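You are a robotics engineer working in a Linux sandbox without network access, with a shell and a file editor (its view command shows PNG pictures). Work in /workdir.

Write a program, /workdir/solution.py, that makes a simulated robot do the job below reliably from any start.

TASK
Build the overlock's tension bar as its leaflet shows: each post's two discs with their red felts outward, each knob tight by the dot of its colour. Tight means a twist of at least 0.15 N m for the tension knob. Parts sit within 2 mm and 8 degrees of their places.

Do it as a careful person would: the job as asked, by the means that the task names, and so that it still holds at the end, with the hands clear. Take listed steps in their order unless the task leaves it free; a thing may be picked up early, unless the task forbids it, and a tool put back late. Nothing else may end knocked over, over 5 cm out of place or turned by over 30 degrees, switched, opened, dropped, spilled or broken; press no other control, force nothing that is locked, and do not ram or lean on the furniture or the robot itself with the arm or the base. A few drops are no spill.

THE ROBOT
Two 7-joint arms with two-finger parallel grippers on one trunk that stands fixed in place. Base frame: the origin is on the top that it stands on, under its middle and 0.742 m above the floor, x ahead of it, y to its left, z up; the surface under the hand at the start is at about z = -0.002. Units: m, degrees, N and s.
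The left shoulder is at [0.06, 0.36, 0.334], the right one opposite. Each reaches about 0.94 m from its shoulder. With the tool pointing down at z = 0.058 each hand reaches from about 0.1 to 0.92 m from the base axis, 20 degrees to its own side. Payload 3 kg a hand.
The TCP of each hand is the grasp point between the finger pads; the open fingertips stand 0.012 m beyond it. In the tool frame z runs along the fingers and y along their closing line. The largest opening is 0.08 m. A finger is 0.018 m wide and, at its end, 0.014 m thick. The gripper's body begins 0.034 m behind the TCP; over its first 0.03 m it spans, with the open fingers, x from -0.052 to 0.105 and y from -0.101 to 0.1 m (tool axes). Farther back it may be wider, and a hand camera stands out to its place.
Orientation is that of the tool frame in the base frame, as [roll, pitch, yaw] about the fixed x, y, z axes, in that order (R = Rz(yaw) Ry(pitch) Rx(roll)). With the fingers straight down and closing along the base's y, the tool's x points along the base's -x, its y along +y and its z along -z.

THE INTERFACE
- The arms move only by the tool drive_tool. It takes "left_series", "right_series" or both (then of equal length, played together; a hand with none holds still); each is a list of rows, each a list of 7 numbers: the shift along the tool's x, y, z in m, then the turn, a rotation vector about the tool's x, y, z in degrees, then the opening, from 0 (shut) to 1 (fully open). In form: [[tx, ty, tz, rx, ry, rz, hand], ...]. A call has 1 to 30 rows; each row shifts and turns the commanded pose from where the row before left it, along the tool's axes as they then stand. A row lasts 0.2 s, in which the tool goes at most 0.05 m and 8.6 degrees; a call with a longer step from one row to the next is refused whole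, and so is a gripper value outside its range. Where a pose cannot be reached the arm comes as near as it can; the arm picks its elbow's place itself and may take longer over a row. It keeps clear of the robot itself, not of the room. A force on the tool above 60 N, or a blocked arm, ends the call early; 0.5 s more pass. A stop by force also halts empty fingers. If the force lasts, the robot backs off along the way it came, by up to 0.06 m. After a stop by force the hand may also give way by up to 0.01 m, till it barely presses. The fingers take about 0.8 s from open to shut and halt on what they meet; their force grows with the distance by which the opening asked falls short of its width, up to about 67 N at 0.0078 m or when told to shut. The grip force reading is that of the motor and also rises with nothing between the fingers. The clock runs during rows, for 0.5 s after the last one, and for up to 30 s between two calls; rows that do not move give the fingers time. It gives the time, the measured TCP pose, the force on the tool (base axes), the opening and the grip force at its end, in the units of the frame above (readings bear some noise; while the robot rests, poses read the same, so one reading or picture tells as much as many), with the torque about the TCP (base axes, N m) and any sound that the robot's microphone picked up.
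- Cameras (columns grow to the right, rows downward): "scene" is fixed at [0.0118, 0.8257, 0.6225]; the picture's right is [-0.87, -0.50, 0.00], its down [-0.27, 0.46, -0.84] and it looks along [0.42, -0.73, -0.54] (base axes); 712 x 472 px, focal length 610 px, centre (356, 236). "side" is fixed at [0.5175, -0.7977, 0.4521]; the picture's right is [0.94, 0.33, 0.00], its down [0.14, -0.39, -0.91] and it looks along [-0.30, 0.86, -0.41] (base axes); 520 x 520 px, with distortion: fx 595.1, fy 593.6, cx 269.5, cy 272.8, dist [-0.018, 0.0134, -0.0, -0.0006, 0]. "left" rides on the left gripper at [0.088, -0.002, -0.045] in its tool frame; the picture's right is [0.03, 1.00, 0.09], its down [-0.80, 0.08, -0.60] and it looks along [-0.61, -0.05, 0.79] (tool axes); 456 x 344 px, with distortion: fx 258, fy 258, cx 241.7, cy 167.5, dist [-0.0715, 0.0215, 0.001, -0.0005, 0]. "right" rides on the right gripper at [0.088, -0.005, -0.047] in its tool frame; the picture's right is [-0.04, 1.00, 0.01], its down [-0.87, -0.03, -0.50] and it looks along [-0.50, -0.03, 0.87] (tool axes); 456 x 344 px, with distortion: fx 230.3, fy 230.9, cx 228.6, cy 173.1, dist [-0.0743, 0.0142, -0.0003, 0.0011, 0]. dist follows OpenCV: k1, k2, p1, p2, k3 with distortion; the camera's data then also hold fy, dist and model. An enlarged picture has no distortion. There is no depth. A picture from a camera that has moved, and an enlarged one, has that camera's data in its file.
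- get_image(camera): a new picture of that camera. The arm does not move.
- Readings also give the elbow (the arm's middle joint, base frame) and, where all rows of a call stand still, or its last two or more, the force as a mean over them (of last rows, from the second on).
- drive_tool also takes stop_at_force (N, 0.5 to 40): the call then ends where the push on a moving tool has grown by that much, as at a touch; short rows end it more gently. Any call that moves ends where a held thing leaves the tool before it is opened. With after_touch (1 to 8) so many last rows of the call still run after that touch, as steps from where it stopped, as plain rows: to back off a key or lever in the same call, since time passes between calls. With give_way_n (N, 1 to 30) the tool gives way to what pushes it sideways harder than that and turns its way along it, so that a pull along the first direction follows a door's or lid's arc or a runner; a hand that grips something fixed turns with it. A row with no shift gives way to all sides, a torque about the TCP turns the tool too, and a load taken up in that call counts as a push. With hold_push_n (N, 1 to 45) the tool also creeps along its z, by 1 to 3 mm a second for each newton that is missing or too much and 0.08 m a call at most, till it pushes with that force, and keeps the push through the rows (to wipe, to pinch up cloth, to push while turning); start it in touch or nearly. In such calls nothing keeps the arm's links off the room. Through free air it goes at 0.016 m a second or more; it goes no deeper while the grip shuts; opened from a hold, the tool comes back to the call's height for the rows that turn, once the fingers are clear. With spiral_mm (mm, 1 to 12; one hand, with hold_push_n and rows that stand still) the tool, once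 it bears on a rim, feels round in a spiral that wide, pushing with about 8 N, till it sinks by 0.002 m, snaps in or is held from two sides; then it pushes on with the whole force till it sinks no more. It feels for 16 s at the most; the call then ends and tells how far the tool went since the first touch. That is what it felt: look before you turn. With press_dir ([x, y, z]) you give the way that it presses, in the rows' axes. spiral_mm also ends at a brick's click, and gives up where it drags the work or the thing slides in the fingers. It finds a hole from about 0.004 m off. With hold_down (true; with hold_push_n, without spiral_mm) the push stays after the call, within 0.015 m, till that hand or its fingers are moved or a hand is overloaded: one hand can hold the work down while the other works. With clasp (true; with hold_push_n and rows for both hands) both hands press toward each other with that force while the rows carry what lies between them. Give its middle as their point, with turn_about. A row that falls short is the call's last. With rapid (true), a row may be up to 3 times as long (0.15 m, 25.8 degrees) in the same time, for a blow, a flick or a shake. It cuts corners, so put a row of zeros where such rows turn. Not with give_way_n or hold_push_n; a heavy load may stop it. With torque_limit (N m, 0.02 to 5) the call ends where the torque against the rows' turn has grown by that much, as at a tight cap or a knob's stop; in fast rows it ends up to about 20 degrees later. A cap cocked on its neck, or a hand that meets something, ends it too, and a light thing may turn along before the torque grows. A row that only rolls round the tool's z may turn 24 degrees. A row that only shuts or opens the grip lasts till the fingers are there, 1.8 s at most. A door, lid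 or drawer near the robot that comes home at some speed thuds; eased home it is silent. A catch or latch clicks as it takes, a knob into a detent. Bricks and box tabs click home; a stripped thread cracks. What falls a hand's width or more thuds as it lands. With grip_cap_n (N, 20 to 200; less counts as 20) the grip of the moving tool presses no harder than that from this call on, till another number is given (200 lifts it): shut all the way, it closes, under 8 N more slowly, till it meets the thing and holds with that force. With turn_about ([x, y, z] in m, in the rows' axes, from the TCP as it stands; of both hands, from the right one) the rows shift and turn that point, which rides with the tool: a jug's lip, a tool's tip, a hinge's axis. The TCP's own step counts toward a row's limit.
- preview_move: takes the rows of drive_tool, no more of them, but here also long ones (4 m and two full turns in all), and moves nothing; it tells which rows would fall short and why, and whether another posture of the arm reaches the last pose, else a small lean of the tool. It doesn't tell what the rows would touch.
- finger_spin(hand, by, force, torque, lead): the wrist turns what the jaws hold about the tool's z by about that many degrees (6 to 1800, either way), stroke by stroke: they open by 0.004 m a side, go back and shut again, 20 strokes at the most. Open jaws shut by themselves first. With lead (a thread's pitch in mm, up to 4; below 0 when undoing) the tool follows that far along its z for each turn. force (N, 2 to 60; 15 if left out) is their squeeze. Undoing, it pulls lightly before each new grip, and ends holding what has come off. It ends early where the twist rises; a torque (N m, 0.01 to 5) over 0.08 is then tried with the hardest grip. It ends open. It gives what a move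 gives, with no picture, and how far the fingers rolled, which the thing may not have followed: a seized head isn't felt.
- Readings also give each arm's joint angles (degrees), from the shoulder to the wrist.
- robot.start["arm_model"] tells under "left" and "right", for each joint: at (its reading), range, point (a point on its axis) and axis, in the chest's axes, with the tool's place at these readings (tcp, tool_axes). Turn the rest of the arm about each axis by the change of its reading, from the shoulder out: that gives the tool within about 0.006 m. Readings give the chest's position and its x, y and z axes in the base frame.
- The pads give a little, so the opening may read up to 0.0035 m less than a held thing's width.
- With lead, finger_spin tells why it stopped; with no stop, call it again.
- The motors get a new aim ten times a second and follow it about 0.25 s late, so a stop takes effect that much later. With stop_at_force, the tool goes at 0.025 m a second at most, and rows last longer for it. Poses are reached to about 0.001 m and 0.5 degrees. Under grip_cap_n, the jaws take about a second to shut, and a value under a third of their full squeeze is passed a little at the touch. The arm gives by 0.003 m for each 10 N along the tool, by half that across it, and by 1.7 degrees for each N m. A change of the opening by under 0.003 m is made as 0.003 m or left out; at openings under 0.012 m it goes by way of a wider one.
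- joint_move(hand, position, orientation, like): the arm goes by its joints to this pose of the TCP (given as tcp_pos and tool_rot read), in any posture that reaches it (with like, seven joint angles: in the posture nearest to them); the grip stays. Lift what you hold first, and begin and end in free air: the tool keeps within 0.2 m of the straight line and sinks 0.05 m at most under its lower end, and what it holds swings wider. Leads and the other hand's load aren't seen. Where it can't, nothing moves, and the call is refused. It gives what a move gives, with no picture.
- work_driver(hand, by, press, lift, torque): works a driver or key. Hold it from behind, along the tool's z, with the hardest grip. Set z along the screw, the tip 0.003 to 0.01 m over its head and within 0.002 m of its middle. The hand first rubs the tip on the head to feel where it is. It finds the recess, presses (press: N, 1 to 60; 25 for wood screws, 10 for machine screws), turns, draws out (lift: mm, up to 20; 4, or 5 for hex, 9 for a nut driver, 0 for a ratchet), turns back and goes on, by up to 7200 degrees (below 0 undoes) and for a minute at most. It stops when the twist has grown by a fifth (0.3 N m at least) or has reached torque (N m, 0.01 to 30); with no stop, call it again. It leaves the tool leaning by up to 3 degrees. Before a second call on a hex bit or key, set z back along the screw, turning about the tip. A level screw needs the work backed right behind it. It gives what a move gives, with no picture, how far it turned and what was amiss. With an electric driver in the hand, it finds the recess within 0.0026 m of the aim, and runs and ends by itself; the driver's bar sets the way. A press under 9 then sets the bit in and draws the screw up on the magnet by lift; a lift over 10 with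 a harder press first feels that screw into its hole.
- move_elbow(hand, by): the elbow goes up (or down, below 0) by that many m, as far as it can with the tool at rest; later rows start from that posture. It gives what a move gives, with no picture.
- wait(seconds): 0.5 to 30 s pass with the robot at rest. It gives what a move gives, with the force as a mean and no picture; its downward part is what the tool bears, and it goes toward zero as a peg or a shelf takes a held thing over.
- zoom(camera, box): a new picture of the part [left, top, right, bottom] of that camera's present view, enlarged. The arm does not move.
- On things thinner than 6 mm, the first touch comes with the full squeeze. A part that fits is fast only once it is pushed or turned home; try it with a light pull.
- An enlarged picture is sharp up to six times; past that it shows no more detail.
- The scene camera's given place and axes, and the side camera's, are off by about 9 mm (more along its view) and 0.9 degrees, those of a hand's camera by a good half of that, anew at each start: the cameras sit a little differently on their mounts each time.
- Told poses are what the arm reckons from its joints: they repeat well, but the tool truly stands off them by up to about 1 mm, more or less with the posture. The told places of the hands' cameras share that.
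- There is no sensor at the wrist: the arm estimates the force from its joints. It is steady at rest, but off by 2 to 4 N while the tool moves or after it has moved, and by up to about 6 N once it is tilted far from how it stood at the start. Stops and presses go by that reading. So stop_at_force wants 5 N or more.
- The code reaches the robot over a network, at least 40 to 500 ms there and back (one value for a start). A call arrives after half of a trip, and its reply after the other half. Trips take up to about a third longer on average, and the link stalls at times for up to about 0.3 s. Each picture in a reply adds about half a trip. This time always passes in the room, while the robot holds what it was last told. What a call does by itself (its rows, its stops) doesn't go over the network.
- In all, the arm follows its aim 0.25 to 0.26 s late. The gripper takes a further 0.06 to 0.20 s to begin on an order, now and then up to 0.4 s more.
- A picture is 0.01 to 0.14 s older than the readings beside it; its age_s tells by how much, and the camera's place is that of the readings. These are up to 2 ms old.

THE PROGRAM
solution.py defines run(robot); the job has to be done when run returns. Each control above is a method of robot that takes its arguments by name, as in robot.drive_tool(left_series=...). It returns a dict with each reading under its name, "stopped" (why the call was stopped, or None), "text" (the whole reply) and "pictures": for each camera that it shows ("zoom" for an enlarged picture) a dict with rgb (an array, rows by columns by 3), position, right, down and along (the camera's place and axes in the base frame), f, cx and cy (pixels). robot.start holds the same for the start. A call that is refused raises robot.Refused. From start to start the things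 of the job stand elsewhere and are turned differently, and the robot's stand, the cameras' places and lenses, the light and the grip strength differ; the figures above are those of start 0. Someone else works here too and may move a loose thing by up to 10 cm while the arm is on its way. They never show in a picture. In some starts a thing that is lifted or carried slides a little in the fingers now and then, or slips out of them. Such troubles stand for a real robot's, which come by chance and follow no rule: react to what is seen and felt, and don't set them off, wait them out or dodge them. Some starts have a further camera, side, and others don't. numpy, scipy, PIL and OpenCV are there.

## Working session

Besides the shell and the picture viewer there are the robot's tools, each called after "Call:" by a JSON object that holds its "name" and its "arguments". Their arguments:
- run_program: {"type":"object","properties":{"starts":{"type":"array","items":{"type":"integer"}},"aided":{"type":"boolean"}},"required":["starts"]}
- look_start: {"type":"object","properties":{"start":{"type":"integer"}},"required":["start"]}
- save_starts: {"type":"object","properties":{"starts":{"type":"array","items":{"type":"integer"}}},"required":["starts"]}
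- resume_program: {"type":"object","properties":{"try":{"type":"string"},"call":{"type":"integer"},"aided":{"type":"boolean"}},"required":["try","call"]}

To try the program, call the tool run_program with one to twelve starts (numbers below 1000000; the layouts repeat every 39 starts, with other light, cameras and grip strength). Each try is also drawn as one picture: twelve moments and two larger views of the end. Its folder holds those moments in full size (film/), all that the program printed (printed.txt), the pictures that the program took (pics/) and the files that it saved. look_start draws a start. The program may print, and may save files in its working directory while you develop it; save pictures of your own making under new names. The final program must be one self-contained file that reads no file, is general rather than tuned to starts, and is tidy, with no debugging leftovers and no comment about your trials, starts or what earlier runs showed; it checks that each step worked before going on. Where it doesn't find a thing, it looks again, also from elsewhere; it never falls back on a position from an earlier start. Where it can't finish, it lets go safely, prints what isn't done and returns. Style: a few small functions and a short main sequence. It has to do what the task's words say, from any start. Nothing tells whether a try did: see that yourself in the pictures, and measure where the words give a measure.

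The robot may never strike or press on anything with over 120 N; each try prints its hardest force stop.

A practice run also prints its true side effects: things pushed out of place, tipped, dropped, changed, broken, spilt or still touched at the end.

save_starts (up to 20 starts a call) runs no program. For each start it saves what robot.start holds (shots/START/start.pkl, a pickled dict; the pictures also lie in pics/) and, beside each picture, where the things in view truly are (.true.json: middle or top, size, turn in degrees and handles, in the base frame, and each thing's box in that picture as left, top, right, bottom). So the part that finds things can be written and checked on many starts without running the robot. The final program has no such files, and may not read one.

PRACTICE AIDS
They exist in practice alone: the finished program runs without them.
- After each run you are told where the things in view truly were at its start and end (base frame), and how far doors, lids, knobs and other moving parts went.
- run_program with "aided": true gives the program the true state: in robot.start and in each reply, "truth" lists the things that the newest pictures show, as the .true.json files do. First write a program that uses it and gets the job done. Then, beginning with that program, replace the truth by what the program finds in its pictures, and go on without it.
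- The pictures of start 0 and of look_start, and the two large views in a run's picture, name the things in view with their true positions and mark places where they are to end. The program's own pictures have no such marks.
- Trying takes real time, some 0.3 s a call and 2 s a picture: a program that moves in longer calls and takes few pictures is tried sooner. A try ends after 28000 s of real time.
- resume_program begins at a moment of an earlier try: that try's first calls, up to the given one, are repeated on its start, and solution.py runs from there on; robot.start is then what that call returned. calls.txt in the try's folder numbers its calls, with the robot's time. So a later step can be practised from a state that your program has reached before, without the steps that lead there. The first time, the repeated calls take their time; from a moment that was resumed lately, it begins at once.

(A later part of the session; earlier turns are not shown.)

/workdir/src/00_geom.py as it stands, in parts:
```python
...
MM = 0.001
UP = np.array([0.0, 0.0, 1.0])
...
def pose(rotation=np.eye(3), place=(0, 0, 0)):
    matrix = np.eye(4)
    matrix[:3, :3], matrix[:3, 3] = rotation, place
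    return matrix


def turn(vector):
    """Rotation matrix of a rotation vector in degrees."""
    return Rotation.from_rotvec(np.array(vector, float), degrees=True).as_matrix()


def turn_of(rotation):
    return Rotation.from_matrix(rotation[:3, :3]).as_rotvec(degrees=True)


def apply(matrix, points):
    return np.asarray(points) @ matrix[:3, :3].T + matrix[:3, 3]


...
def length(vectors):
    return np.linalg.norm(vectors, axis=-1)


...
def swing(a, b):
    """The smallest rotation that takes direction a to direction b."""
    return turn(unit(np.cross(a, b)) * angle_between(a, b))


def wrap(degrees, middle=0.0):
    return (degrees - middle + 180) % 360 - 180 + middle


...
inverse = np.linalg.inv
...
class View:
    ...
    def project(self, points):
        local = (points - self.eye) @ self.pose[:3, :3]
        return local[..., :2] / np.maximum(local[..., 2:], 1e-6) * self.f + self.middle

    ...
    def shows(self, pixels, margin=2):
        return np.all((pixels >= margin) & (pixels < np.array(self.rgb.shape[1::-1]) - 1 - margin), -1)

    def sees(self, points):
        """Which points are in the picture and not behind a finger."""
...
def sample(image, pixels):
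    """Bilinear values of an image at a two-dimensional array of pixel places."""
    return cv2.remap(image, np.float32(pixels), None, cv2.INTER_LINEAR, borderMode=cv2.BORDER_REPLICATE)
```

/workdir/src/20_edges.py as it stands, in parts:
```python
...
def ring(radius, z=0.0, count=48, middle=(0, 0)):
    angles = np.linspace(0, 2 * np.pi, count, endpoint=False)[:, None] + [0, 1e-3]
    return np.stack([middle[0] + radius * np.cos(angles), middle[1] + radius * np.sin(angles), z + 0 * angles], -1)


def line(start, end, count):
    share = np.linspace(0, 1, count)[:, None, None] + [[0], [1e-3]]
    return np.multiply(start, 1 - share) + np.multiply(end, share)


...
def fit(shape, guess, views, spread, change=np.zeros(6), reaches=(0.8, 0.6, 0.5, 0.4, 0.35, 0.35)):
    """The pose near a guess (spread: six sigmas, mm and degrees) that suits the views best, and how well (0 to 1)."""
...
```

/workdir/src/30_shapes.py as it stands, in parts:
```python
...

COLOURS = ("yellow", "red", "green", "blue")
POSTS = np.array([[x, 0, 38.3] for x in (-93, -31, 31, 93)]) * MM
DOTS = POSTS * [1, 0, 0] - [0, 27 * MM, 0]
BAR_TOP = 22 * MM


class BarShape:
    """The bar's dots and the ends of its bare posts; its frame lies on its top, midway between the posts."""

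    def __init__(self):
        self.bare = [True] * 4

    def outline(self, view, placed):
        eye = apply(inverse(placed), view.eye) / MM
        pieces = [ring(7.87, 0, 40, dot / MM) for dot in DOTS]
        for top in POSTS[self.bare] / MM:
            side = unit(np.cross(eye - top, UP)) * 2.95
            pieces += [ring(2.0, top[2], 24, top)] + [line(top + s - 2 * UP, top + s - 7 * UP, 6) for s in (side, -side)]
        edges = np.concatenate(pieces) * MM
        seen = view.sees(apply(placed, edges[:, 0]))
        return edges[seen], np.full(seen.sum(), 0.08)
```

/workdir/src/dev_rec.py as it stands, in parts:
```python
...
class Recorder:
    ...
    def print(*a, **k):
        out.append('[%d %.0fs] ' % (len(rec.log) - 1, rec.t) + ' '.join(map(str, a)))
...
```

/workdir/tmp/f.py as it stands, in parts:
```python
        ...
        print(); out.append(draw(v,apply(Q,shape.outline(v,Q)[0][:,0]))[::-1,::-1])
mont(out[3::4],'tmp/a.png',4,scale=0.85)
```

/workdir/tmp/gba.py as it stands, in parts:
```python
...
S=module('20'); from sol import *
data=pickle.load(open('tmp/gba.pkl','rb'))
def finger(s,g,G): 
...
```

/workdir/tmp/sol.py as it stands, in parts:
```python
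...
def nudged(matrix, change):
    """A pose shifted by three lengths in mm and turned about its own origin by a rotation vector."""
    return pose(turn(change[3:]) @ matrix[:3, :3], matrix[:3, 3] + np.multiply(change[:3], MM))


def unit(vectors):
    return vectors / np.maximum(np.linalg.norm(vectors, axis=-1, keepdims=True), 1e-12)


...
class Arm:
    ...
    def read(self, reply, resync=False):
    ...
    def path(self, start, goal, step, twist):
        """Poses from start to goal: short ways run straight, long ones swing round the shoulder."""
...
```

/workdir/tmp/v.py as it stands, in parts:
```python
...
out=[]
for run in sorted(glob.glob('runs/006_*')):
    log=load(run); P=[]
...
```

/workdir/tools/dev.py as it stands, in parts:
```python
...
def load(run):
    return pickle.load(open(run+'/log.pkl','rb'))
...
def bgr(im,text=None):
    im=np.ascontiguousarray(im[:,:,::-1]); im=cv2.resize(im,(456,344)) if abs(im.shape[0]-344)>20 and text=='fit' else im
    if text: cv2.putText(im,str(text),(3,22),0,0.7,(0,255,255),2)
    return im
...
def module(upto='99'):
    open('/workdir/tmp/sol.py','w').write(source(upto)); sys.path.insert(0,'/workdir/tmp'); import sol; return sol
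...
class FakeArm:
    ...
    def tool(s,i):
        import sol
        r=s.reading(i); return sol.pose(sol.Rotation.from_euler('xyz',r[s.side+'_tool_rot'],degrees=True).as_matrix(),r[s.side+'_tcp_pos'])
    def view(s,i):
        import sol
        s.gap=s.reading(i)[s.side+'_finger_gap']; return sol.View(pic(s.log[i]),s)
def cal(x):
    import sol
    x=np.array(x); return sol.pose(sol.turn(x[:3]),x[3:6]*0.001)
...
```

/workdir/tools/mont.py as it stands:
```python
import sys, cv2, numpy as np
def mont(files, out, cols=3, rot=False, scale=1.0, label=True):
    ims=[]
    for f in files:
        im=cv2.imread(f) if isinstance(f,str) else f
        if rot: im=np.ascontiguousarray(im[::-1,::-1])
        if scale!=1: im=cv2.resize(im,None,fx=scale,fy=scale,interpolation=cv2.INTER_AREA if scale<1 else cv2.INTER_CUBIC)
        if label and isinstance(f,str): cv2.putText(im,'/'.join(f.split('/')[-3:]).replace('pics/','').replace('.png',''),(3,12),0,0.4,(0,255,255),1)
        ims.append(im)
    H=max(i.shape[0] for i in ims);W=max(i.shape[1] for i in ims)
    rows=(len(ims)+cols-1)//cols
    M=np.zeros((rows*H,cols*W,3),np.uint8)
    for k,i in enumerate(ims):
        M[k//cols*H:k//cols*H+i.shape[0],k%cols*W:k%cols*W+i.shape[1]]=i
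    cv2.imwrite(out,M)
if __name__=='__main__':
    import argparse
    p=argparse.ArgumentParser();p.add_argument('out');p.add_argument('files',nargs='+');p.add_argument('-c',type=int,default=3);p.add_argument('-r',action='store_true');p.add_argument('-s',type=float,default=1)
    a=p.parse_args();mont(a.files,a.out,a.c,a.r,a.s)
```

```bash
cd /workdir && tail -22 runs/012_start0/out.txt | cut -c1-260; echo; cat runs/017_start0/out.txt | cut -c1-230 | head -20; echo; grep -h spin runs/0{19,20}_start0/out.txt | cut -c1-420
```

```text
[94 122s]   bar [196.1009 -65.0536  57.8489] 0.49
[95 122s]   held [-0.15  0.22  7.7 ] ax [0.2 0. ] 0.93
[100 128s] settled 3 [-0.0546 -1.0544  0.6514] l [196.  -64.2  75.9] F [-0.6 -0.9 -1. ] T [ 0.08 -0.05 -0.3 ] gap 25.0 t: 128.1 left joints allow a turn about the tool's z of: [320.0, -90.0]
[101 130s] insert l [196.6 -64.4  67.7] F [-0.3 -0.9  0.5] T [ 0.02  0.07 -0.12] gap 25.0 t: 130.1 left joints allow a turn about the tool's z of: [320.0, -100.0] stopped in row 7 (left hand): the force on the tool changed by as much as was asked; the commande
[102 130s]   held [-0.21  0.24  7.67] ax [ 0.4 -0. ] 0.94
[102 130s] [-92.04  -0.58  40.48] ax [-0.1  0.2]
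[103 173s] spin l [195.7 -64.5  67.4] F [-1.  -0.1 -1. ] T [-0.15 -0.02 -0.18] gap 39.7 t: 173.1 fingers rolled: 720.0 strokes: 5
[104 173s]   held [0.48 0.48 7.05] ax [-0.4  0.1] 0.95
[106 173s]   bar [195.9174 -64.5923  57.771 ] 0.43
[106 173s] [-93.43  -0.14  40.88] ax [-0.1 -0.4]
[107 228s] spin l [196.1 -64.5  67.3] F [-2.1 -0.6 -1.4] T [ 0.12 -0.04 -0.24] gap 39.9 t: 227.9 fingers rolled: 720.0 strokes: 6
[108 228s]   held [0.13 0.22 6.56] ax [-0.7 -0.5] 0.94
[110 228s]   bar [195.8377 -64.359   57.7885] 0.43
[110 228s] [-93.28  -0.32  41.25] ax [0.2 0. ]
[111 283s] spin l [196.2 -64.9  66.5] F [-1.7 -0.8 -0.4] T [ 0.17 -0.24 -0.19] gap 41.2 t: 282.6 fingers rolled: 720.0 strokes: 6
[112 283s]   held [0.73 0.26 6.3 ] ax [-1.1 -0.2] 0.93
[114 283s]   bar [195.539  -64.4047  57.9008] 0.43
[114 283s] [-93.69  -1.29  40.58] ax [ 0.2 -0.3]
[115 337s] spin l [196. -64.  67.] F [-2.1 -1.6 -0.3] T [ 0.17 -0.2  -0.25] gap 40.9 t: 337.1 fingers rolled: 720.0 strokes: 6
[116 337s]   held [0.71 0.37 6.62] ax [-1.1 -0.4] 0.94
[118 337s]   bar [195.8906 -64.4984  57.9164] 0.41
[118 337s] [-92.9   -0.57  40.75] ax [ 0.2 -0.1]

[6 172s]   knob [191.61 -67.08  65.52] ax [0.1 0.3] 0.94
[7 174s] settled 0 [0.0116 0.1186 0.0199] l [191.6 -67.2  67.5] h -0 [0.  0.1] F [-1.2  0.1 -0.2] T [-0.01  0.03 -0.2 ] gap 35.9 stops so far: 2, the hardest at 80 N
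[8 175s] shut 20.0 l [191.7 -67.1  67.5] h 0 [0.  0.1] F [-1.   0.2 -0.2] T [ 0.    0.01 -0.18] gap 26.9 stops so far: 2, the hardest at 80 N
[9 177s] wait l [191.7 -67.1  67.5] h 0 [0.  0.1] F [-1.2  0.1 -0.2] T [ 0.    0.   -0.18] gap 26.9 stops so far: 2, the hardest at 80 N
[10 178s] roll 20 l [191.7 -67.   67.5] h -20 [-0.1  0. ] F [0.7 0.9 0.7] T [-0.15 -0.01 -0.13] gap 26.9 stops so far: 2, the hardest at 80 N
[11 180s] roll 20 l [191.7 -66.9  67.4] h -40 [-0.1  0.1] F [-0.7 -1.7  1.5] T [ 0.08 -0.05 -0.18] gap 26.9 stops so far: 2, the hardest at 80 N
[12 181s] roll 20 l [191.7 -66.8  67.3] h -60 [-0.   0.1] F [-1.  -0.5  0.1] T [ 0.03 -0.17 -0.01] gap 26.9 stops so far: 2, the hardest at 80 N
[13 182s] roll 20 l [191.8 -66.8  67.3] h -80 [-0.   0.1] F [-1.5 -0.6  0.3] T [ 0.1  -0.17  0.06] gap 26.9 stops so far: 2, the hardest at 80 N
[15 184s]    truth [(' bar', [0.212, 0.023, 0.028], 80.0, 0), ('knob', [0.192, -0.068, 0.066], -65.0, 0), ('knob', [0.357, 0.296, 0.015], 167.0, 0), ('knob', [0.284, 0.377, 0.015], 3.0, 0)]
[16 184s]   knob [191.41 -66.5   65.66] ax [ 0.  -0.2] 0.92
[17 188s] settled 0 [ 0.0088 -0.0963  0.2624] l [191.4 -66.4  67.4] h 0 [-0.1 -0.1] F [-0.4 -1.4 -1.6] T [ 0.1   0.01 -0.14] gap 35.9 stops so far: 2, the hardest at 80 N
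[18 189s] shut 67.5 l [191.3 -66.8  67.4] h 0 [-0.2 -0.1] F [-1.  -3.3 -1.2] T [ 0.02 -0.02 -0.06] gap 26.5 stops so far: 2, the hardest at 80 N
[19 191s] wait l [191.3 -66.8  67.4] h 0 [-0.3 -0.1] F [-0.9 -3.2 -0.5] T [ 0.04  0.03 -0.06] gap 26.2 stops so far: 2, the hardest at 80 N
[20 192s] roll 20 l [191.3 -66.6  67.4] h -20 [-0.2  0.1] F [-1.6 -0.2  0.7] T [ 0.03 -0.05 -0.13] gap 26.2 stops so far: 2, the hardest at 80 N
[21 194s] roll 20 l [191.4 -66.4  67.3] h -40 [-0.1  0.2] F [-1.6  0.   0.2] T [ 0.11 -0.31 -0.09] gap 26.2 stops so far: 2, the hardest at 80 N
[22 195s] roll 20 l [191.5 -66.3  67.2] h -60 [-0.   0.2] F [-0.6 -1.1 -0.2] T [ 0.14  0.08 -0.17] gap 26.2 stops so far: 2, the hardest at 80 N
[23 197s] roll 20 l [191.7 -66.2  67.2] h -80 [-0.   0.1] F [-0.5 -0.7 -0.7] T [ 0.   -0.15 -0.08] gap 26.2 stops so far: 2, the hardest at 80 N
[25 198s]    truth [(' bar', [0.212, 0.024, 0.028], 80.0, 0), ('knob', [0.192, -0.067, 0.066], -147.0, 0), ('knob', [0.357, 0.296, 0.015], 167.0, 0), ('knob', [0.284, 0.377, 0.015], 3.0, 0)]
[26 198s]   knob [191.35 -66.15  65.5 ] ax [ 0.1 -0.3] 0.92
[31 206s] settled 3 [0.6543 0.4501 0.0029] l [190.7 -66.6  74.5] h -0 [-0.2  0. ] F [-0.2 -0.3 -0.9] T [ 0.06  0.04 -0.19] gap 36.1 stops so far: 2, the hardest at 80 N

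[79 330s] spin {'lead': 1.0, 'torque': 0.25} r [189.5 -67.9  60.5] h 115 [ 0.1 -0.4] F [-0.2  0.3  1.3] T [-0.02 -0.02  0.02] gap 40.9 stops so far: 2, the hardest at 80 N fingers rolled: 490.0 strokes: 5 stopped: the twist at the wrist rose to the torque asked for
```

```bash
cd /workdir && for r in 013 014 015 016 018 020; do echo == $r; grep -v -e '  truth' -e '  held' -e '  seen' -e '  knob' -e '  bar' -e settled runs/${r}_start0/out.txt | sed -e "s/right joints allow a turn about the tool's z of: \[[-0-9., ]*\]//" -e 's/stops so far: [0-9]*, the//' -e 's/  */ /g' | grep -B2 -m2 -E 'stopped' | cut -c1-250; done
```

```text
== 013
[9 122s] shut r [338.6 347.3 23.3] F [0.2 1.5 5.2] T [-0.11 0.05 0.05] gap 25.2 t: 122.0 
[22 139s] insert r [196.1 -66. 75.5] F [-0.9 -1.8 2.4] T [-0.17 0.03 0.04] gap 25.0 t: 138.8 stopped in row 4 (right hand): the force on the tool changed by as much as was asked; the commanded pose now lies on the row's line, as far along as the tool
[23 139s] [-93.54 -0.55 46.65] ax [ 0.4 -0.2]
[24 141s] roll 30 h 145 r [195.3 -66.6 75.5] F [ 1.3 3.9 -17.6] T [-0.31 0.07 0.02] gap 25.0 t: 140.6 hardest at 63 N stopped in row 3 (right hand): the force on the tool passed its limit at 63 N (the readings are from after the stop); the commanded 
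== 014
[3 142s] spin h 171 r [195.4 -67. 75.3] F [-1.8 -3.9 6.2] T [ 0. -0.12 0.01] gap 25.8 t: 142.0 hardest at 102 N stopped: the force on the tool passed its limit at 102 N (the readings are from after the stop); the commanded pose is now the measured on
[4 142s] [-94.62 0. 46.91] ax [ 0.4 -0.3] [{'name': 'tension knob', 'centre': [0.195, -0.067, 0.066], 'size': [0.027, 0.026, 0.019], 'yaw': 36.0, 'tilt': 0, 'foot_top_z': [0.057, 0.076]}]
[5 146s] spin h 137 r [193.9 -68.7 75.4] F [-0.3 1.3 -5.8] T [-0.05 -0.32 0.07] gap 25.8 t: 146.3 hardest at 102 N stopped: the force on the tool passed its limit at 78 N (the readings are from after the stop); the commanded pose is now the measured 
== 015
[9 148s] roll 4 r [195.2 -66.1 75.5] h 155 [0.3 0.1] F [-5.8 -4.7 7.9] T [-0.36 -0.01 0.03] gap 25.2 
[10 150s] roll 4 r [195. -66.3 75.5] h 151 [0.3 0.2] F [-0.4 -4.5 3.3] T [-0.49 0.2 0.07] gap 25.2 
[11 150s] roll 4 r [194.5 -66.3 75.5] h 151 [-0.2 -0.1] F [ 1. -1.2 -13.5] T [-0.14 -0.14 0.01] gap 25.2 hardest at 80 N stopped in row 2 (right hand): the force on the tool passed its limit at 80 N 
[13 151s] wait r [193. -66.6 75.4] h 151 [-0.1 -0.2] F [ 0.7 -3.4 -11.8] T [ 0.13 -0.17 0.01] gap 25.2 hardest at 80 N stopped (right hand): the force on the tool passed its limit at 61 N 
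== 016
[9 201s] spin {'lead': 1.0, 'force': 3} r [194.2 -72.6 72.5] h 177 [-0.5 -0.5] F [-0.6 1.5 0.2] T [-0.05 -0.03 -0.02] gap 0.0 hardest at 80 N fingers rolled: 114.0 strokes: 5 stopped: the grip shut on nothing
[17 212s] spin {'lead': 1.0, 'force': 8} r [192.4 -68.3 76.7] h 171 [0.1 0.1] F [0.1 0.4 1.6] T [-0.02 -0.05 -0.01] gap 0.0 hardest at 80 N fingers rolled: 0.0 strokes: 0 stopped: the jaws are shut, and hold nothing
== 018
[44 218s] wait r [191.8 -70.4 75.3] h 171 [-0.3 -0.1] F [-0.4 -2.1 7.3] T [0.1 0.02 0.03] gap 25.8 hardest at 80 N
[45 219s] roll 25 r [191.2 -70.9 75. ] h 146 [-0.4 -0.2] F [-4.4 -5.9 17.2] T [ 0.16 -0.28 -0.01] gap 25.6 hardest at 80 N
[46 221s] roll 25 r [190.1 -71.8 74.9] h 125 [-0.3 -0.2] F [ -0.5 4.5 -10.2] T [-0.34 0.09 -0.17] gap 25.6 hardest at 99 N stopped in row 5 (right hand): the force on the tool passed its limit at 99 N 
== 020
[59 258s] roll 220 r [190.6 -67.5 63.3] h -21 [-0.2 -0. ] F [3.2 0.2 0.7] T [-0.14 -0.21 0.09] gap 26.9 hardest at 80 N
[69 276s] roll 220 r [189.6 -67.6 62.7] h -21 [-0. -0.1] F [-1.4 1.5 0.5] T [-0.05 -0.14 0.14] gap 26.7 hardest at 80 N
[79 330s] spin {'lead': 1.0, 'torque': 0.25} r [189.5 -67.9 60.5] h 115 [ 0.1 -0.4] F [-0.2 0.3 1.3] T [-0.02 -0.02 0.02] gap 40.9 hardest at 80 N fingers rolled: 490.0 strokes: 5 stopped: the twist at the wrist rose to the torque asked for
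[88 340s] wait r [189.2 -70.2 62.2] h 171 [-0.1 -0.1] F [ -0.8 3.7 -10.7] T [-0.71 -0.32 0.06] gap 26.5 hardest at 80 N
[89 342s] roll 3 r [189. -70.5 62.2] h 168 [0.1 0.1] F [-0.9 1.6 -6.5] T [ 0.62 -0.03 -0.28] gap 26.2 hardest at 80 N stopped in row 2 (right hand): the force on the tool passed its limit at 75 N 
```

```bash
cd /workdir && cat > src/40_spots.py <<'E'


# ---------------------------------------------------------------- finding the things in pictures

WORK_AREA = np.stack(np.mgrid[80:640, -620:620], -1) * MM
HUES = np.array([48, 357, 138, 220])


def spots(view, z, radii, least=0.3):
    """Middles of round things with one of these radii (mm) near a level, the plainest first."""
    places = np.dstack([WORK_AREA, np.full(WORK_AREA.shape[:2], z)])
    pixels = view.project(places)
    logs = sample(view.logs, pixels)
    grain = ((cv2.Sobel(logs, -1, 0, 1) + 1j * cv2.Sobel(logs, -1, 1, 0)) ** 2).sum(2)
    grain *= view.shows(pixels) / (abs(grain) + 0.02)
    offsets = np.arange(-18, 19)[:, None] + 1j * np.arange(-18, 19)
    roundness = 0
    for radius in radii:
        band = np.exp(-(abs(offsets) - radius) ** 2 / 4)
        kernel = band / band.sum() * np.exp(2j * np.angle(offsets))
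        roundness = np.maximum(roundness, cv2.filter2D(grain.real, -1, kernel.real) + cv2.filter2D(grain.imag, -1, kernel.imag))
    peaks = (roundness == ndimage.maximum_filter(roundness, 25)) & (roundness > least)
    found = places[peaks][np.argsort(-roundness[peaks])]
    return found[view.sees(found)]


def colour_at(view, placed, radii, z=0.0, percent=50):
    """The log colour along circles (mm) about the z axis of a pose."""
    points = np.stack([ring(radius, z)[:, 0] for radius in radii]) * MM
    return np.percentile(sample(view.logs, view.project(apply(placed, points))), percent, axis=(0, 1))


def likeness(colour):
    """How strongly a log colour, taken against white, shows each of the four paints (0 to 1)."""
    chroma = colour @ np.exp(2j * np.pi * np.arange(3) / 3)
    return np.exp(-(wrap(np.angle(chroma, deg=True) - HUES) / 30) ** 2) * min(abs(chroma) / 0.35, 1)


def find_bar(view, z):
    """The rough pose of the bar, whose top is near level z, from the row of its dots; None if it is not in view."""
    places = spots(view, z, [8])[:40]
    paints = np.array([likeness(colour_at(view, pose(place=p), [2, 4]) - colour_at(view, pose(place=p), [12.5], percent=65)) for p in places])
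    best, row = 2.2, None
    for (i, a), (j, b) in itertools.permutations(enumerate(places), 2):
        if abs(length(b - a) - 62 * MM) < 8 * MM:
            gaps = length(places - (a + np.outer([-1, 0, 1, 2], b - a))[:, None])
            votes = paints[gaps.argmin(1), range(4)] * (gaps.min(1) < 5 * MM)
            if votes.sum() > best:
                best, row = votes.sum(), np.polyfit(DOTS[:, 0], places[gaps.argmin(1)], 1, w=votes)
    if row is None:
        return None
    along, middle = row
    return pose(swing([1.0, 0, 0], along), view.eye + (middle - view.eye) / length(along)) @ pose(place=-DOTS.mean(0))
E
sed -i 's/return pose(swing(\[1.0, 0, 0\], along), /return pose(turn(UP * bearing_of(along)), /; s/for (i, a), (j, b) in itertools.permutations(enumerate(places), 2)/for a, b in itertools.permutations(places, 2)/' src/40_spots.py
python3 - <<'E'
s=open('/workdir/src/00_geom.py').read()
s=s.replace('''def wrap(degrees''','''def bearing_of(vector):
    return np.degrees(np.arctan2(vector[1], vector[0]))


def wrap(degrees''')
open('/workdir/src/00_geom.py','w').write(s)
E
cat > tmp/t1.py <<'E'
import sys,time; sys.path.insert(0,'tools')
from dev import *
S=module('40'); from sol import *
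data=pickle.load(open('tmp/gba.pkl','rb')); out=[]
for run in sorted(glob.glob('runs/006_*')):
    log=load(run)
    for side in ('left','right'):
        x=data[run,side]; A=FakeArm(log,side,cal(x)); B=pose(turn(UP*x[9]),x[6:9]*MM)@pose(place=[0,0.027,0]); res=[]
        for i,e in enumerate(log):
            if e[0]=='zoom' and e[3][1]==side and e[3][0] in('survey','bar'):
                v=A.view(i); t=time.time(); b=find_bar(v,0.017); res.append('-' if b is None else str(np.r_[(b[:3,3]-B[:3,3])*1000,turn_of(b@inverse(B))[2]].round(0)).replace('.','').replace('  ',' '))
                if e[3][0]=='survey':
                    P=spots(v,0.015,[9,13]); im=bgr(v.rgb)
                    for k,p in enumerate(P): cv2.putText(im,str(k),tuple(np.int32(v.project(p))),0,0.4,(0,255,255),1)
                    out.append(im)
        print(run[-7:],side,*res)
print(time.time()-t)
mont(out[1::3]+out[2::6],'tmp/a.png',4)
E
python3 tmp/t1.py
```

```text
_start0 left - [ 0 -1 0 0] [ 0 -1 -0 0] [-0 -0 1 -0] [-1 0 -0 -0] [ 0 0 0 -0] [ 1 -0 -1 0] - [-0 0 1 -0]
_start0 right - [ 0 1 -1 -0] [-0 0 -2 0] [ 0 0 -0 0] [ 0 -0 0 0] [ 0 -0 -0 0] [-0 -0 1 -0] [ 0 0 -0 -0] [-0 1 -0 -0]
start17 left - [ 0 -1 -2 0] [ 1 0 1 -0] [ 0 -1 -0 0] [ 0 1 1 -0] [ 0 -0 0 0] [0 0 0 0] [ 0 -1 -0 0] [-0 0 0 -0]
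start17 right - - [ 0 -0 1 0] [ 0 -0 1 0] [ 0 0 -0 0] [-0 -0 1 -0] [ 0 -0 1 -0] [-0 -0 0 0] [ 0 -0 2 0]
start19 left - [ 0 -0 -1 0] [-0 -0 -1 -0] [ 0 -0 0 0] [-0 -1 -1 0] [ 0 0 0 -0] [ 1 0 -0 0] [-0 0 0 0] [-0 -0 1 -0]
start19 right - [ 1 1 -2 -0] [ 0 -1 -0 0] [ 0 0 -0 -0] [ 0 -0 0 0] [ 0 -0 1 0] [ 0 -0 1 0] [ 0 1 -1 0] [-0 -0 0 0]
_start4 left - [ 1 -1 -1 -0] [ 0 -0 -0 -0] [ 0 -0 -0 -0] [-0 -0 0 -0] [-0 0 0 0] [ 0 0 0 -0] [-1 0 1 0] [ 0 -0 -0 -0]
_start4 right - - [ 0 1 -0 0] [-0 0 -0 -0] [ 0 0 -0 -0] [0 1 0 0] [-0 -0 0 0] [-0 -1 -0 -0] [ 0 1 -0 0]
0.14410901069641113
```

View /workdir/tmp/a.png

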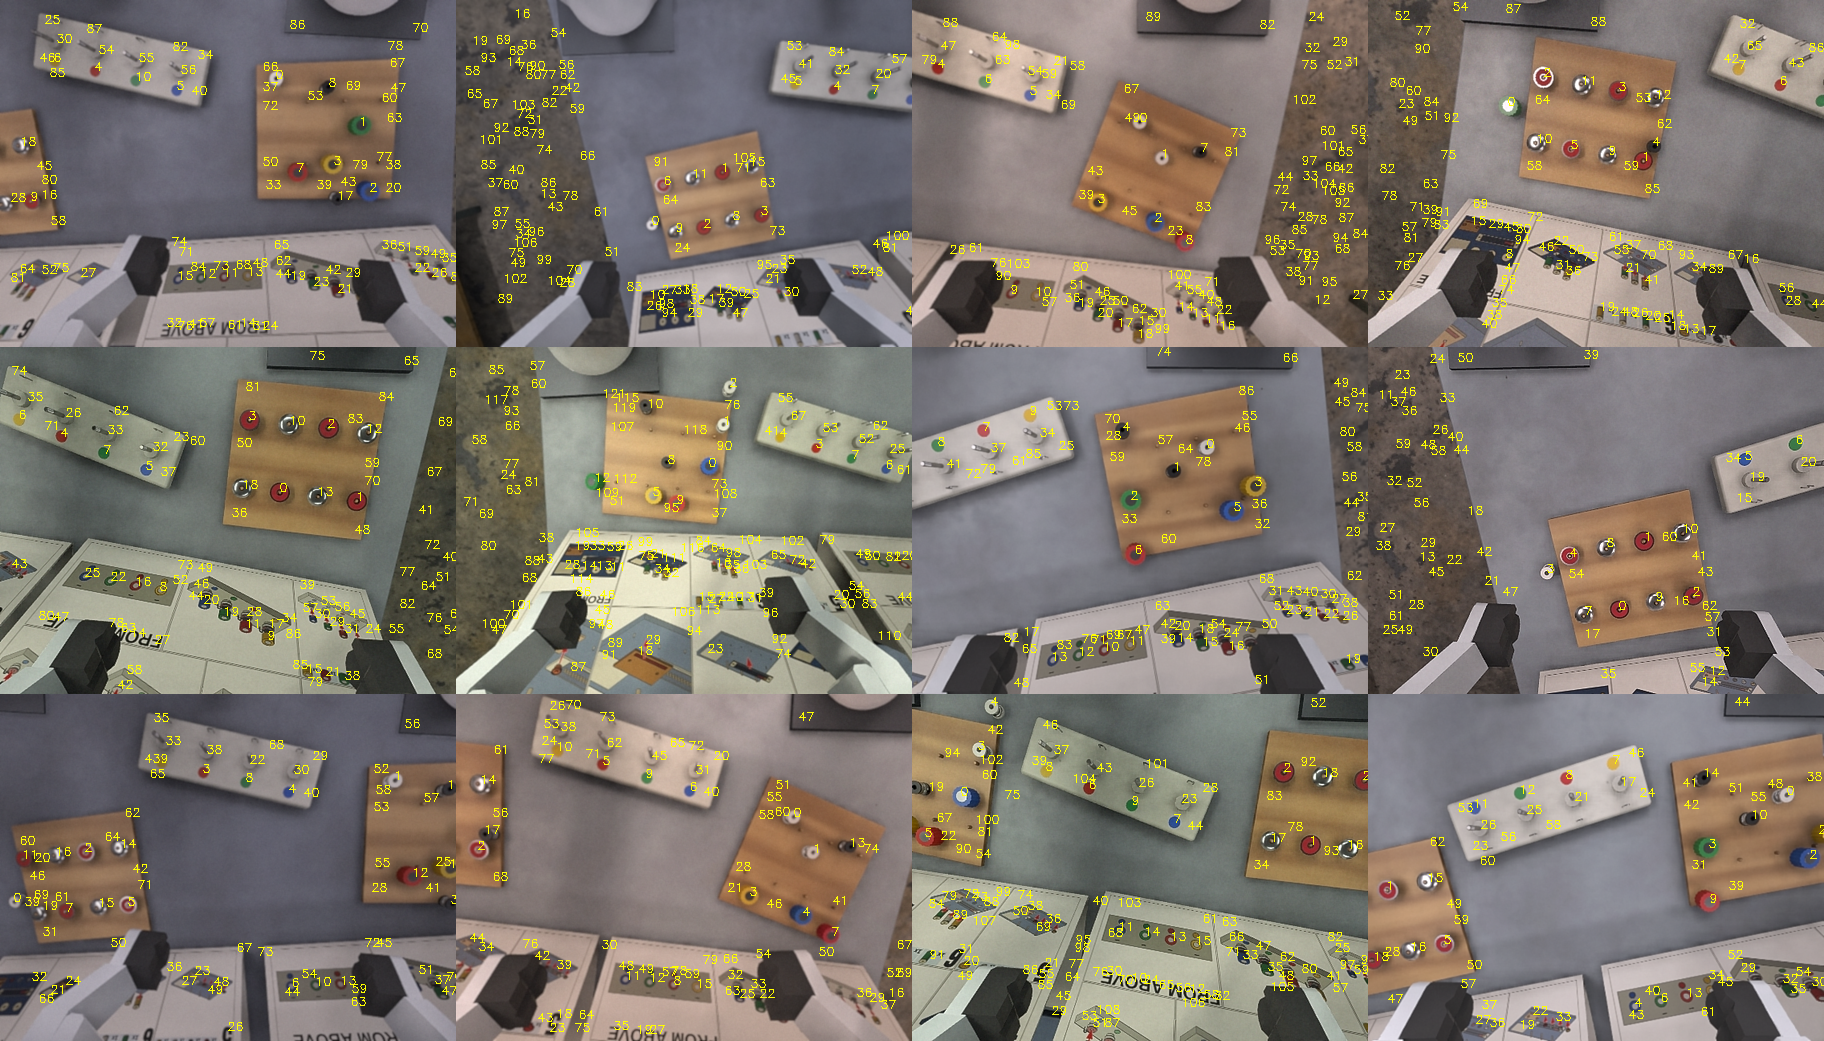

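```bash
cd /workdir && cat > tmp/t2.py <<'E'
import sys,time; sys.path.insert(0,'tools')
from dev import *
S=module('40'); from sol import *
data=pickle.load(open('tmp/gba.pkl','rb')); out=[]
MARKS=np.r_[DOTS,POSTS]
def solve(mount,sights,w):
    first=sights[0][0]@mount@sights[0][1]
    def unpack(x): return nudged(mount,x[:6]), pose(turn(UP*(bearing_of(first[:,0])+x[9])),first[:3,3]+x[6:9]*MM)
    def res(x):
        camera,bar=unpack(x)
        return np.concatenate([(apply(tool@camera@seen,MARKS)-apply(bar,MARKS)).ravel()/MM*k for (tool,seen),k in zip(sights,w)]+[x[:3]/6,x[3:6]/0.5])
    r=optimize.least_squares(res,np.zeros(10)); return unpack(r.x),np.abs(r.fun[:-6].reshape(len(sights),-1)).max(1)/w
for run in sorted(glob.glob('runs/006_*')):
    log=load(run)
    for side in ('left','right'):
        x=data[run,side]; A=FakeArm(log,side); sights=[]; groups=[]
        for i,e in enumerate(log):
            if e[0]=='zoom' and e[3][1]==side:
                if e[3][0]=='survey': groups=[[i]]
                if e[3][0]=='bar': groups.append([i])
                if e[3][0] in('post','tile'): groups[-1].append(i)
        sc=[]
        for g in groups:
            V=[A.view(i) for i in g]; b=find_bar(V[0],0.017)
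            if b is None: continue
            b,s=fit(BarShape(),b,V[1:],[3,3,3,1,1,1],reaches=(3,2,1,.6,.4,.35)); sc.append(s); sights.append((V[0].tool,inverse(V[0].pose)@b))
        true=A.mount@cal(x)
        for sel in (range(len(sights)),[0,2,3,4],[0,1,2,4]):
            (C,B),r=solve(A.mount,[sights[k] for k in sel],np.ones(len(sel))); print(run[-7:],side,((C-true)[:3,3]*1000).round(2),turn_of(C@inverse(true)).round(2),'z %.1f'%(B[2,3]*1000),r.round(2))
        print('     ',np.round(sc,2))
E
python3 tmp/t2.py
```

```text
_start0 left [0.44 0.05 0.03] [-0.14 -0.13  0.01] z 19.5 [1.51 0.3  0.5  0.26 0.56 0.36]
_start0 left [ 0.59  0.38 -0.41] [-0.18 -0.19  0.29] z 20.1 [1.23 0.69 0.33 0.71]
_start0 left [0.75 0.26 0.99] [-0.12 -0.26  0.08] z 18.8 [1.36 0.46 0.79 0.65]
      [0.62 0.91 0.86 0.92 0.91 0.98]
_start0 right [-0.22 -0.21 -1.64] [-0.02  0.1  -0.01] z 20.6 [1.11 0.56 0.17 0.24 0.56 0.33 0.37]
_start0 right [-0.31 -0.25 -2.71] [ 0.01  0.16 -0.02] z 21.5 [0.95 0.22 0.26 0.71]
_start0 right [-0.27 -0.41 -1.73] [-0.05  0.12 -0.04] z 20.7 [1.07 0.57 0.29 0.63]
      [0.56 0.9  0.89 0.83 0.89 0.85 0.86]
start17 left [ 0.21  0.09 -0.3 ] [-0.01 -0.01  0.02] z 14.3 [0.73 0.16 0.09 0.21 0.19 0.22 0.19]
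start17 left [ 0.11  0.12 -0.93] [ 0.01  0.05 -0.01] z 14.8 [0.61 0.25 0.25 0.31]
start17 left [ 0.1   0.22 -0.72] [0.03 0.04 0.01] z 14.6 [0.64 0.17 0.2  0.31]
      [0.61 0.9  0.87 0.9  0.85 0.88 0.95]
start17 right [-0.44 -0.53 -0.78] [-0.05  0.03 -0.2 ] z 14.9 [0.71 0.11 0.21 0.2  0.19 0.14 0.34]
start17 right [-0.67 -0.41 -1.32] [-0.02  0.12 -0.16] z 15.3 [0.51 0.12 0.26 0.32]
start17 right [-0.62 -0.5  -1.05] [-0.02  0.09 -0.21] z 15.0 [0.53 0.23 0.17 0.32]
      [0.83 0.91 0.86 0.86 0.96 0.92 0.86]
start19 left [ 0.17 -0.13 -0.47] [-0.02 -0.03  0.04] z 13.5 [0.33 0.16 0.46 0.24 0.19 0.12 0.13]
start19 left [ 0.28  0.04 -1.01] [-0.02 -0.06  0.15] z 14.1 [0.29 0.48 0.32 0.14]
start19 left [ 0.26 -0.07 -0.45] [ 0.01 -0.06 -0.  ] z 13.5 [0.37 0.24 0.44 0.16]
      [0.74 0.92 0.93 0.93 0.92 0.93 0.92]
start19 right [ 0.1  -0.4  -0.16] [-0.05 -0.02 -0.17] z 13.0 [1.17 0.35 0.31 0.25 0.24 0.15 0.5 ]
start19 right [ 0.01 -0.36 -0.54] [-0.07  0.03 -0.11] z 13.2 [0.96 0.45 0.27 0.44]
start19 right [-0.15 -0.5  -0.88] [-0.09  0.08 -0.15] z 13.5 [0.99 0.47 0.41 0.47]
      [0.61 0.89 0.88 0.88 0.94 0.88 0.83]
_start4 left [0.11 0.17 0.26] [-0.02 -0.04 -0.08] z 16.3 [0.47 0.21 0.09 0.21 0.29 0.23]
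_start4 left [ 0.06  0.25 -0.47] [-0.07 -0.    0.05] z 17.0 [0.53 0.17 0.14 0.17]
_start4 left [0.2  0.15 0.26] [-0.05 -0.06 -0.04] z 16.3 [0.47 0.21 0.13 0.26]
      [0.7  0.95 0.92 0.91 0.92 0.98]
_start4 right [-0.3  -0.32  0.04] [ 0.01  0.05 -0.22] z 16.3 [1.1  0.26 0.3  0.22 0.11 0.23 0.27]
_start4 right [-0.33 -0.52 -0.81] [ 0.06  0.04 -0.46] z 17.1 [1.   0.41 0.23 0.13]
_start4 right [-0.29 -0.43  0.08] [ 0.04  0.03 -0.33] z 16.2 [0.98 0.19 0.4  0.13]
      [0.83 0.93 0.89 0.91 0.92 0.91 0.9 ]
```

```bash
cd /workdir && python3 - <<'E'
s=open('src/30_shapes.py').read()
s=s[:s.index('COLOURS = (')]+'''COLOURS = ("yellow", "red", "green", "blue")
POSTS = np.array([[x, 0, 38.3] for x in (-93, -31, 31, 93)]) * MM
FEET = POSTS * [1, 1, 0]
DOTS = FEET - [0, 27 * MM, 0]
BAR_TOP, BOSS, BOARD, PEG = 22 * MM, 8 * MM, 8 * MM, 16.7 * MM


class BarShape:
    """The bar's dots and the ends of its posts; its frame lies on its top, midway between the posts."""

    def __init__(self):
        self.stacks = np.full(4, BOSS)

    def outline(self, view, placed):
        eye = apply(inverse(placed), view.eye) / MM
        dots = np.concatenate([ring(7.87, 0, 40, dot / MM) for dot in DOTS])
        for foot, stack in zip(FEET / MM, self.stacks / MM):
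            sight = dots[:, :1] + (eye - dots[:, :1]) * np.linspace(8, stack, 8)[:, None] / eye[2]
            dots = dots[length((sight - foot)[..., :2]).min(1) > 14]
        pieces = [dots]
        for top, stack in zip(POSTS / MM, self.stacks / MM):
            if stack < top[2]:
                side = unit(np.cross(eye - top, UP)) * 2.95
                pieces += [ring(2.0, top[2], 24, top)] + [line(top + s - 2 * UP, top + s - 6 * UP, 6) for s in (side, -side)]
        edges = np.concatenate(pieces) * MM
        seen = view.sees(apply(placed, edges[:, 0]))
        return edges[seen], np.full(seen.sum(), 0.08)


class FingersShape:
    """Two edges of each finger's pad, in the tool's frame."""

    def outline(self, view, placed):
        y = view.gap / MM / 2
        pad = np.concatenate([line([8.58, y + 9.47, 0.9], [8.58, y + 9.47, 7.9], 12), line([8.58, y + 1.5, 9.92], [8.58, y + 8, 9.92], 12)])
        edges = np.concatenate([pad, pad * [1, -1, 1]]) * MM
        seen = view.shows(view.project(apply(placed, edges[:, 0])))
        return edges[seen], np.full(seen.sum(), 0.08)
'''
open('src/30_shapes.py','w').write(s)
s=open('tmp/t2.py').read()
s=s[:s.index('        for sel in')]+'''        (C,B),r=solve(A.mount,[sights[k] for k in [0,1,2,4]],np.ones(4)); A.camera=C
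        F=[i for i,e in enumerate(log) if e[0]=='zoom' and e[3][:2]==('finger',side) and e[3][3]>0.075]
        for k in (0,4,6,8):
            V=[A.view(i) for i in F[k:k+2]]
            P,s=max((fit(FingersShape(),V[0].tool@pose(place=[0,0,dz*MM]),V,[2,2,2,.01,.01,.01]) for dz in (-2,-1,0,1,2)),key=lambda f:f[1])
            C2=inverse(P)@V[0].tool@C
            print(run[-7:],side,((C-true)[:3,3]*1000).round(2),((C2-true)[:3,3]*1000).round(2),'%.2f'%s)
'''
open('tmp/t2.py','w').write(s)
E
python3 tmp/t2.py
```

```text
_start0 left [0.75 0.26 0.97] [0.24 0.02 0.39] 0.84
_start0 left [0.75 0.26 0.97] [0.28 0.03 0.41] 0.86
_start0 left [0.75 0.26 0.97] [0.23 0.01 0.39] 0.81
_start0 left [0.75 0.26 0.97] [0.2  0.01 0.36] 0.77
_start0 right [-0.29 -0.43 -1.83] [-0.14 -0.11 -0.08] 0.89
_start0 right [-0.29 -0.43 -1.83] [-0.14 -0.14 -0.23] 0.99
_start0 right [-0.29 -0.43 -1.83] [-0.18 -0.16 -0.2 ] 0.98
_start0 right [-0.29 -0.43 -1.83] [-0.16 -0.13 -0.15] 0.99
start17 left [ 0.09  0.21 -0.74] [-0.05  0.03 -0.08] 0.98
start17 left [ 0.09  0.21 -0.74] [-0.04  0.03 -0.09] 0.98
start17 left [ 0.09  0.21 -0.74] [-0.04  0.03 -0.13] 0.98
start17 left [ 0.09  0.21 -0.74] [-0.08  0.   -0.04] 1.00
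start17 right [-0.58 -0.49 -0.91] [-0.14 -0.41 -0.09] 0.91
start17 right [-0.58 -0.49 -0.91] [-0.15 -0.43 -0.06] 0.91
start17 right [-0.58 -0.49 -0.91] [-0.12 -0.41 -0.08] 0.91
start17 right [-0.58 -0.49 -0.91] [-0.04 -0.41 -0.13] 0.91
start19 left [ 0.26 -0.07 -0.45] [ 0.2  -0.   -0.03] 0.99
start19 left [ 0.26 -0.07 -0.45] [ 0.19  0.   -0.05] 0.97
start19 left [ 0.26 -0.07 -0.45] [ 0.13 -0.05  0.07] 0.95
start19 left [ 0.26 -0.07 -0.45] [ 0.16 -0.03 -0.01] 0.99
start19 right [-0.15 -0.5  -0.88] [ 0.07 -0.27 -0.23] 0.99
start19 right [-0.15 -0.5  -0.88] [ 0.09 -0.28 -0.21] 1.00
start19 right [-0.15 -0.5  -0.88] [ 0.1  -0.28 -0.25] 0.99
start19 right [-0.15 -0.5  -0.88] [ 0.08 -0.28 -0.22] 0.97
_start4 left [0.2  0.15 0.25] [ 0.07 -0.11  0.04] 0.96
_start4 left [0.2  0.15 0.25] [-0.   -0.17  0.1 ] 0.95
_start4 left [0.2  0.15 0.25] [ 0.06 -0.12  0.05] 0.99
_start4 left [0.2  0.15 0.25] [ 0.04 -0.15  0.07] 0.98
_start4 right [-0.29 -0.43  0.08] [-0.08 -0.61  0.08] 0.78
_start4 right [-0.29 -0.43  0.08] [-0.06 -0.59 -0.2 ] 0.79
_start4 right [-0.29 -0.43  0.08] [-0.06 -0.62  0.09] 0.77
_start4 right [-0.29 -0.43  0.08] [-0.09 -0.61 -0.31] 0.82
```

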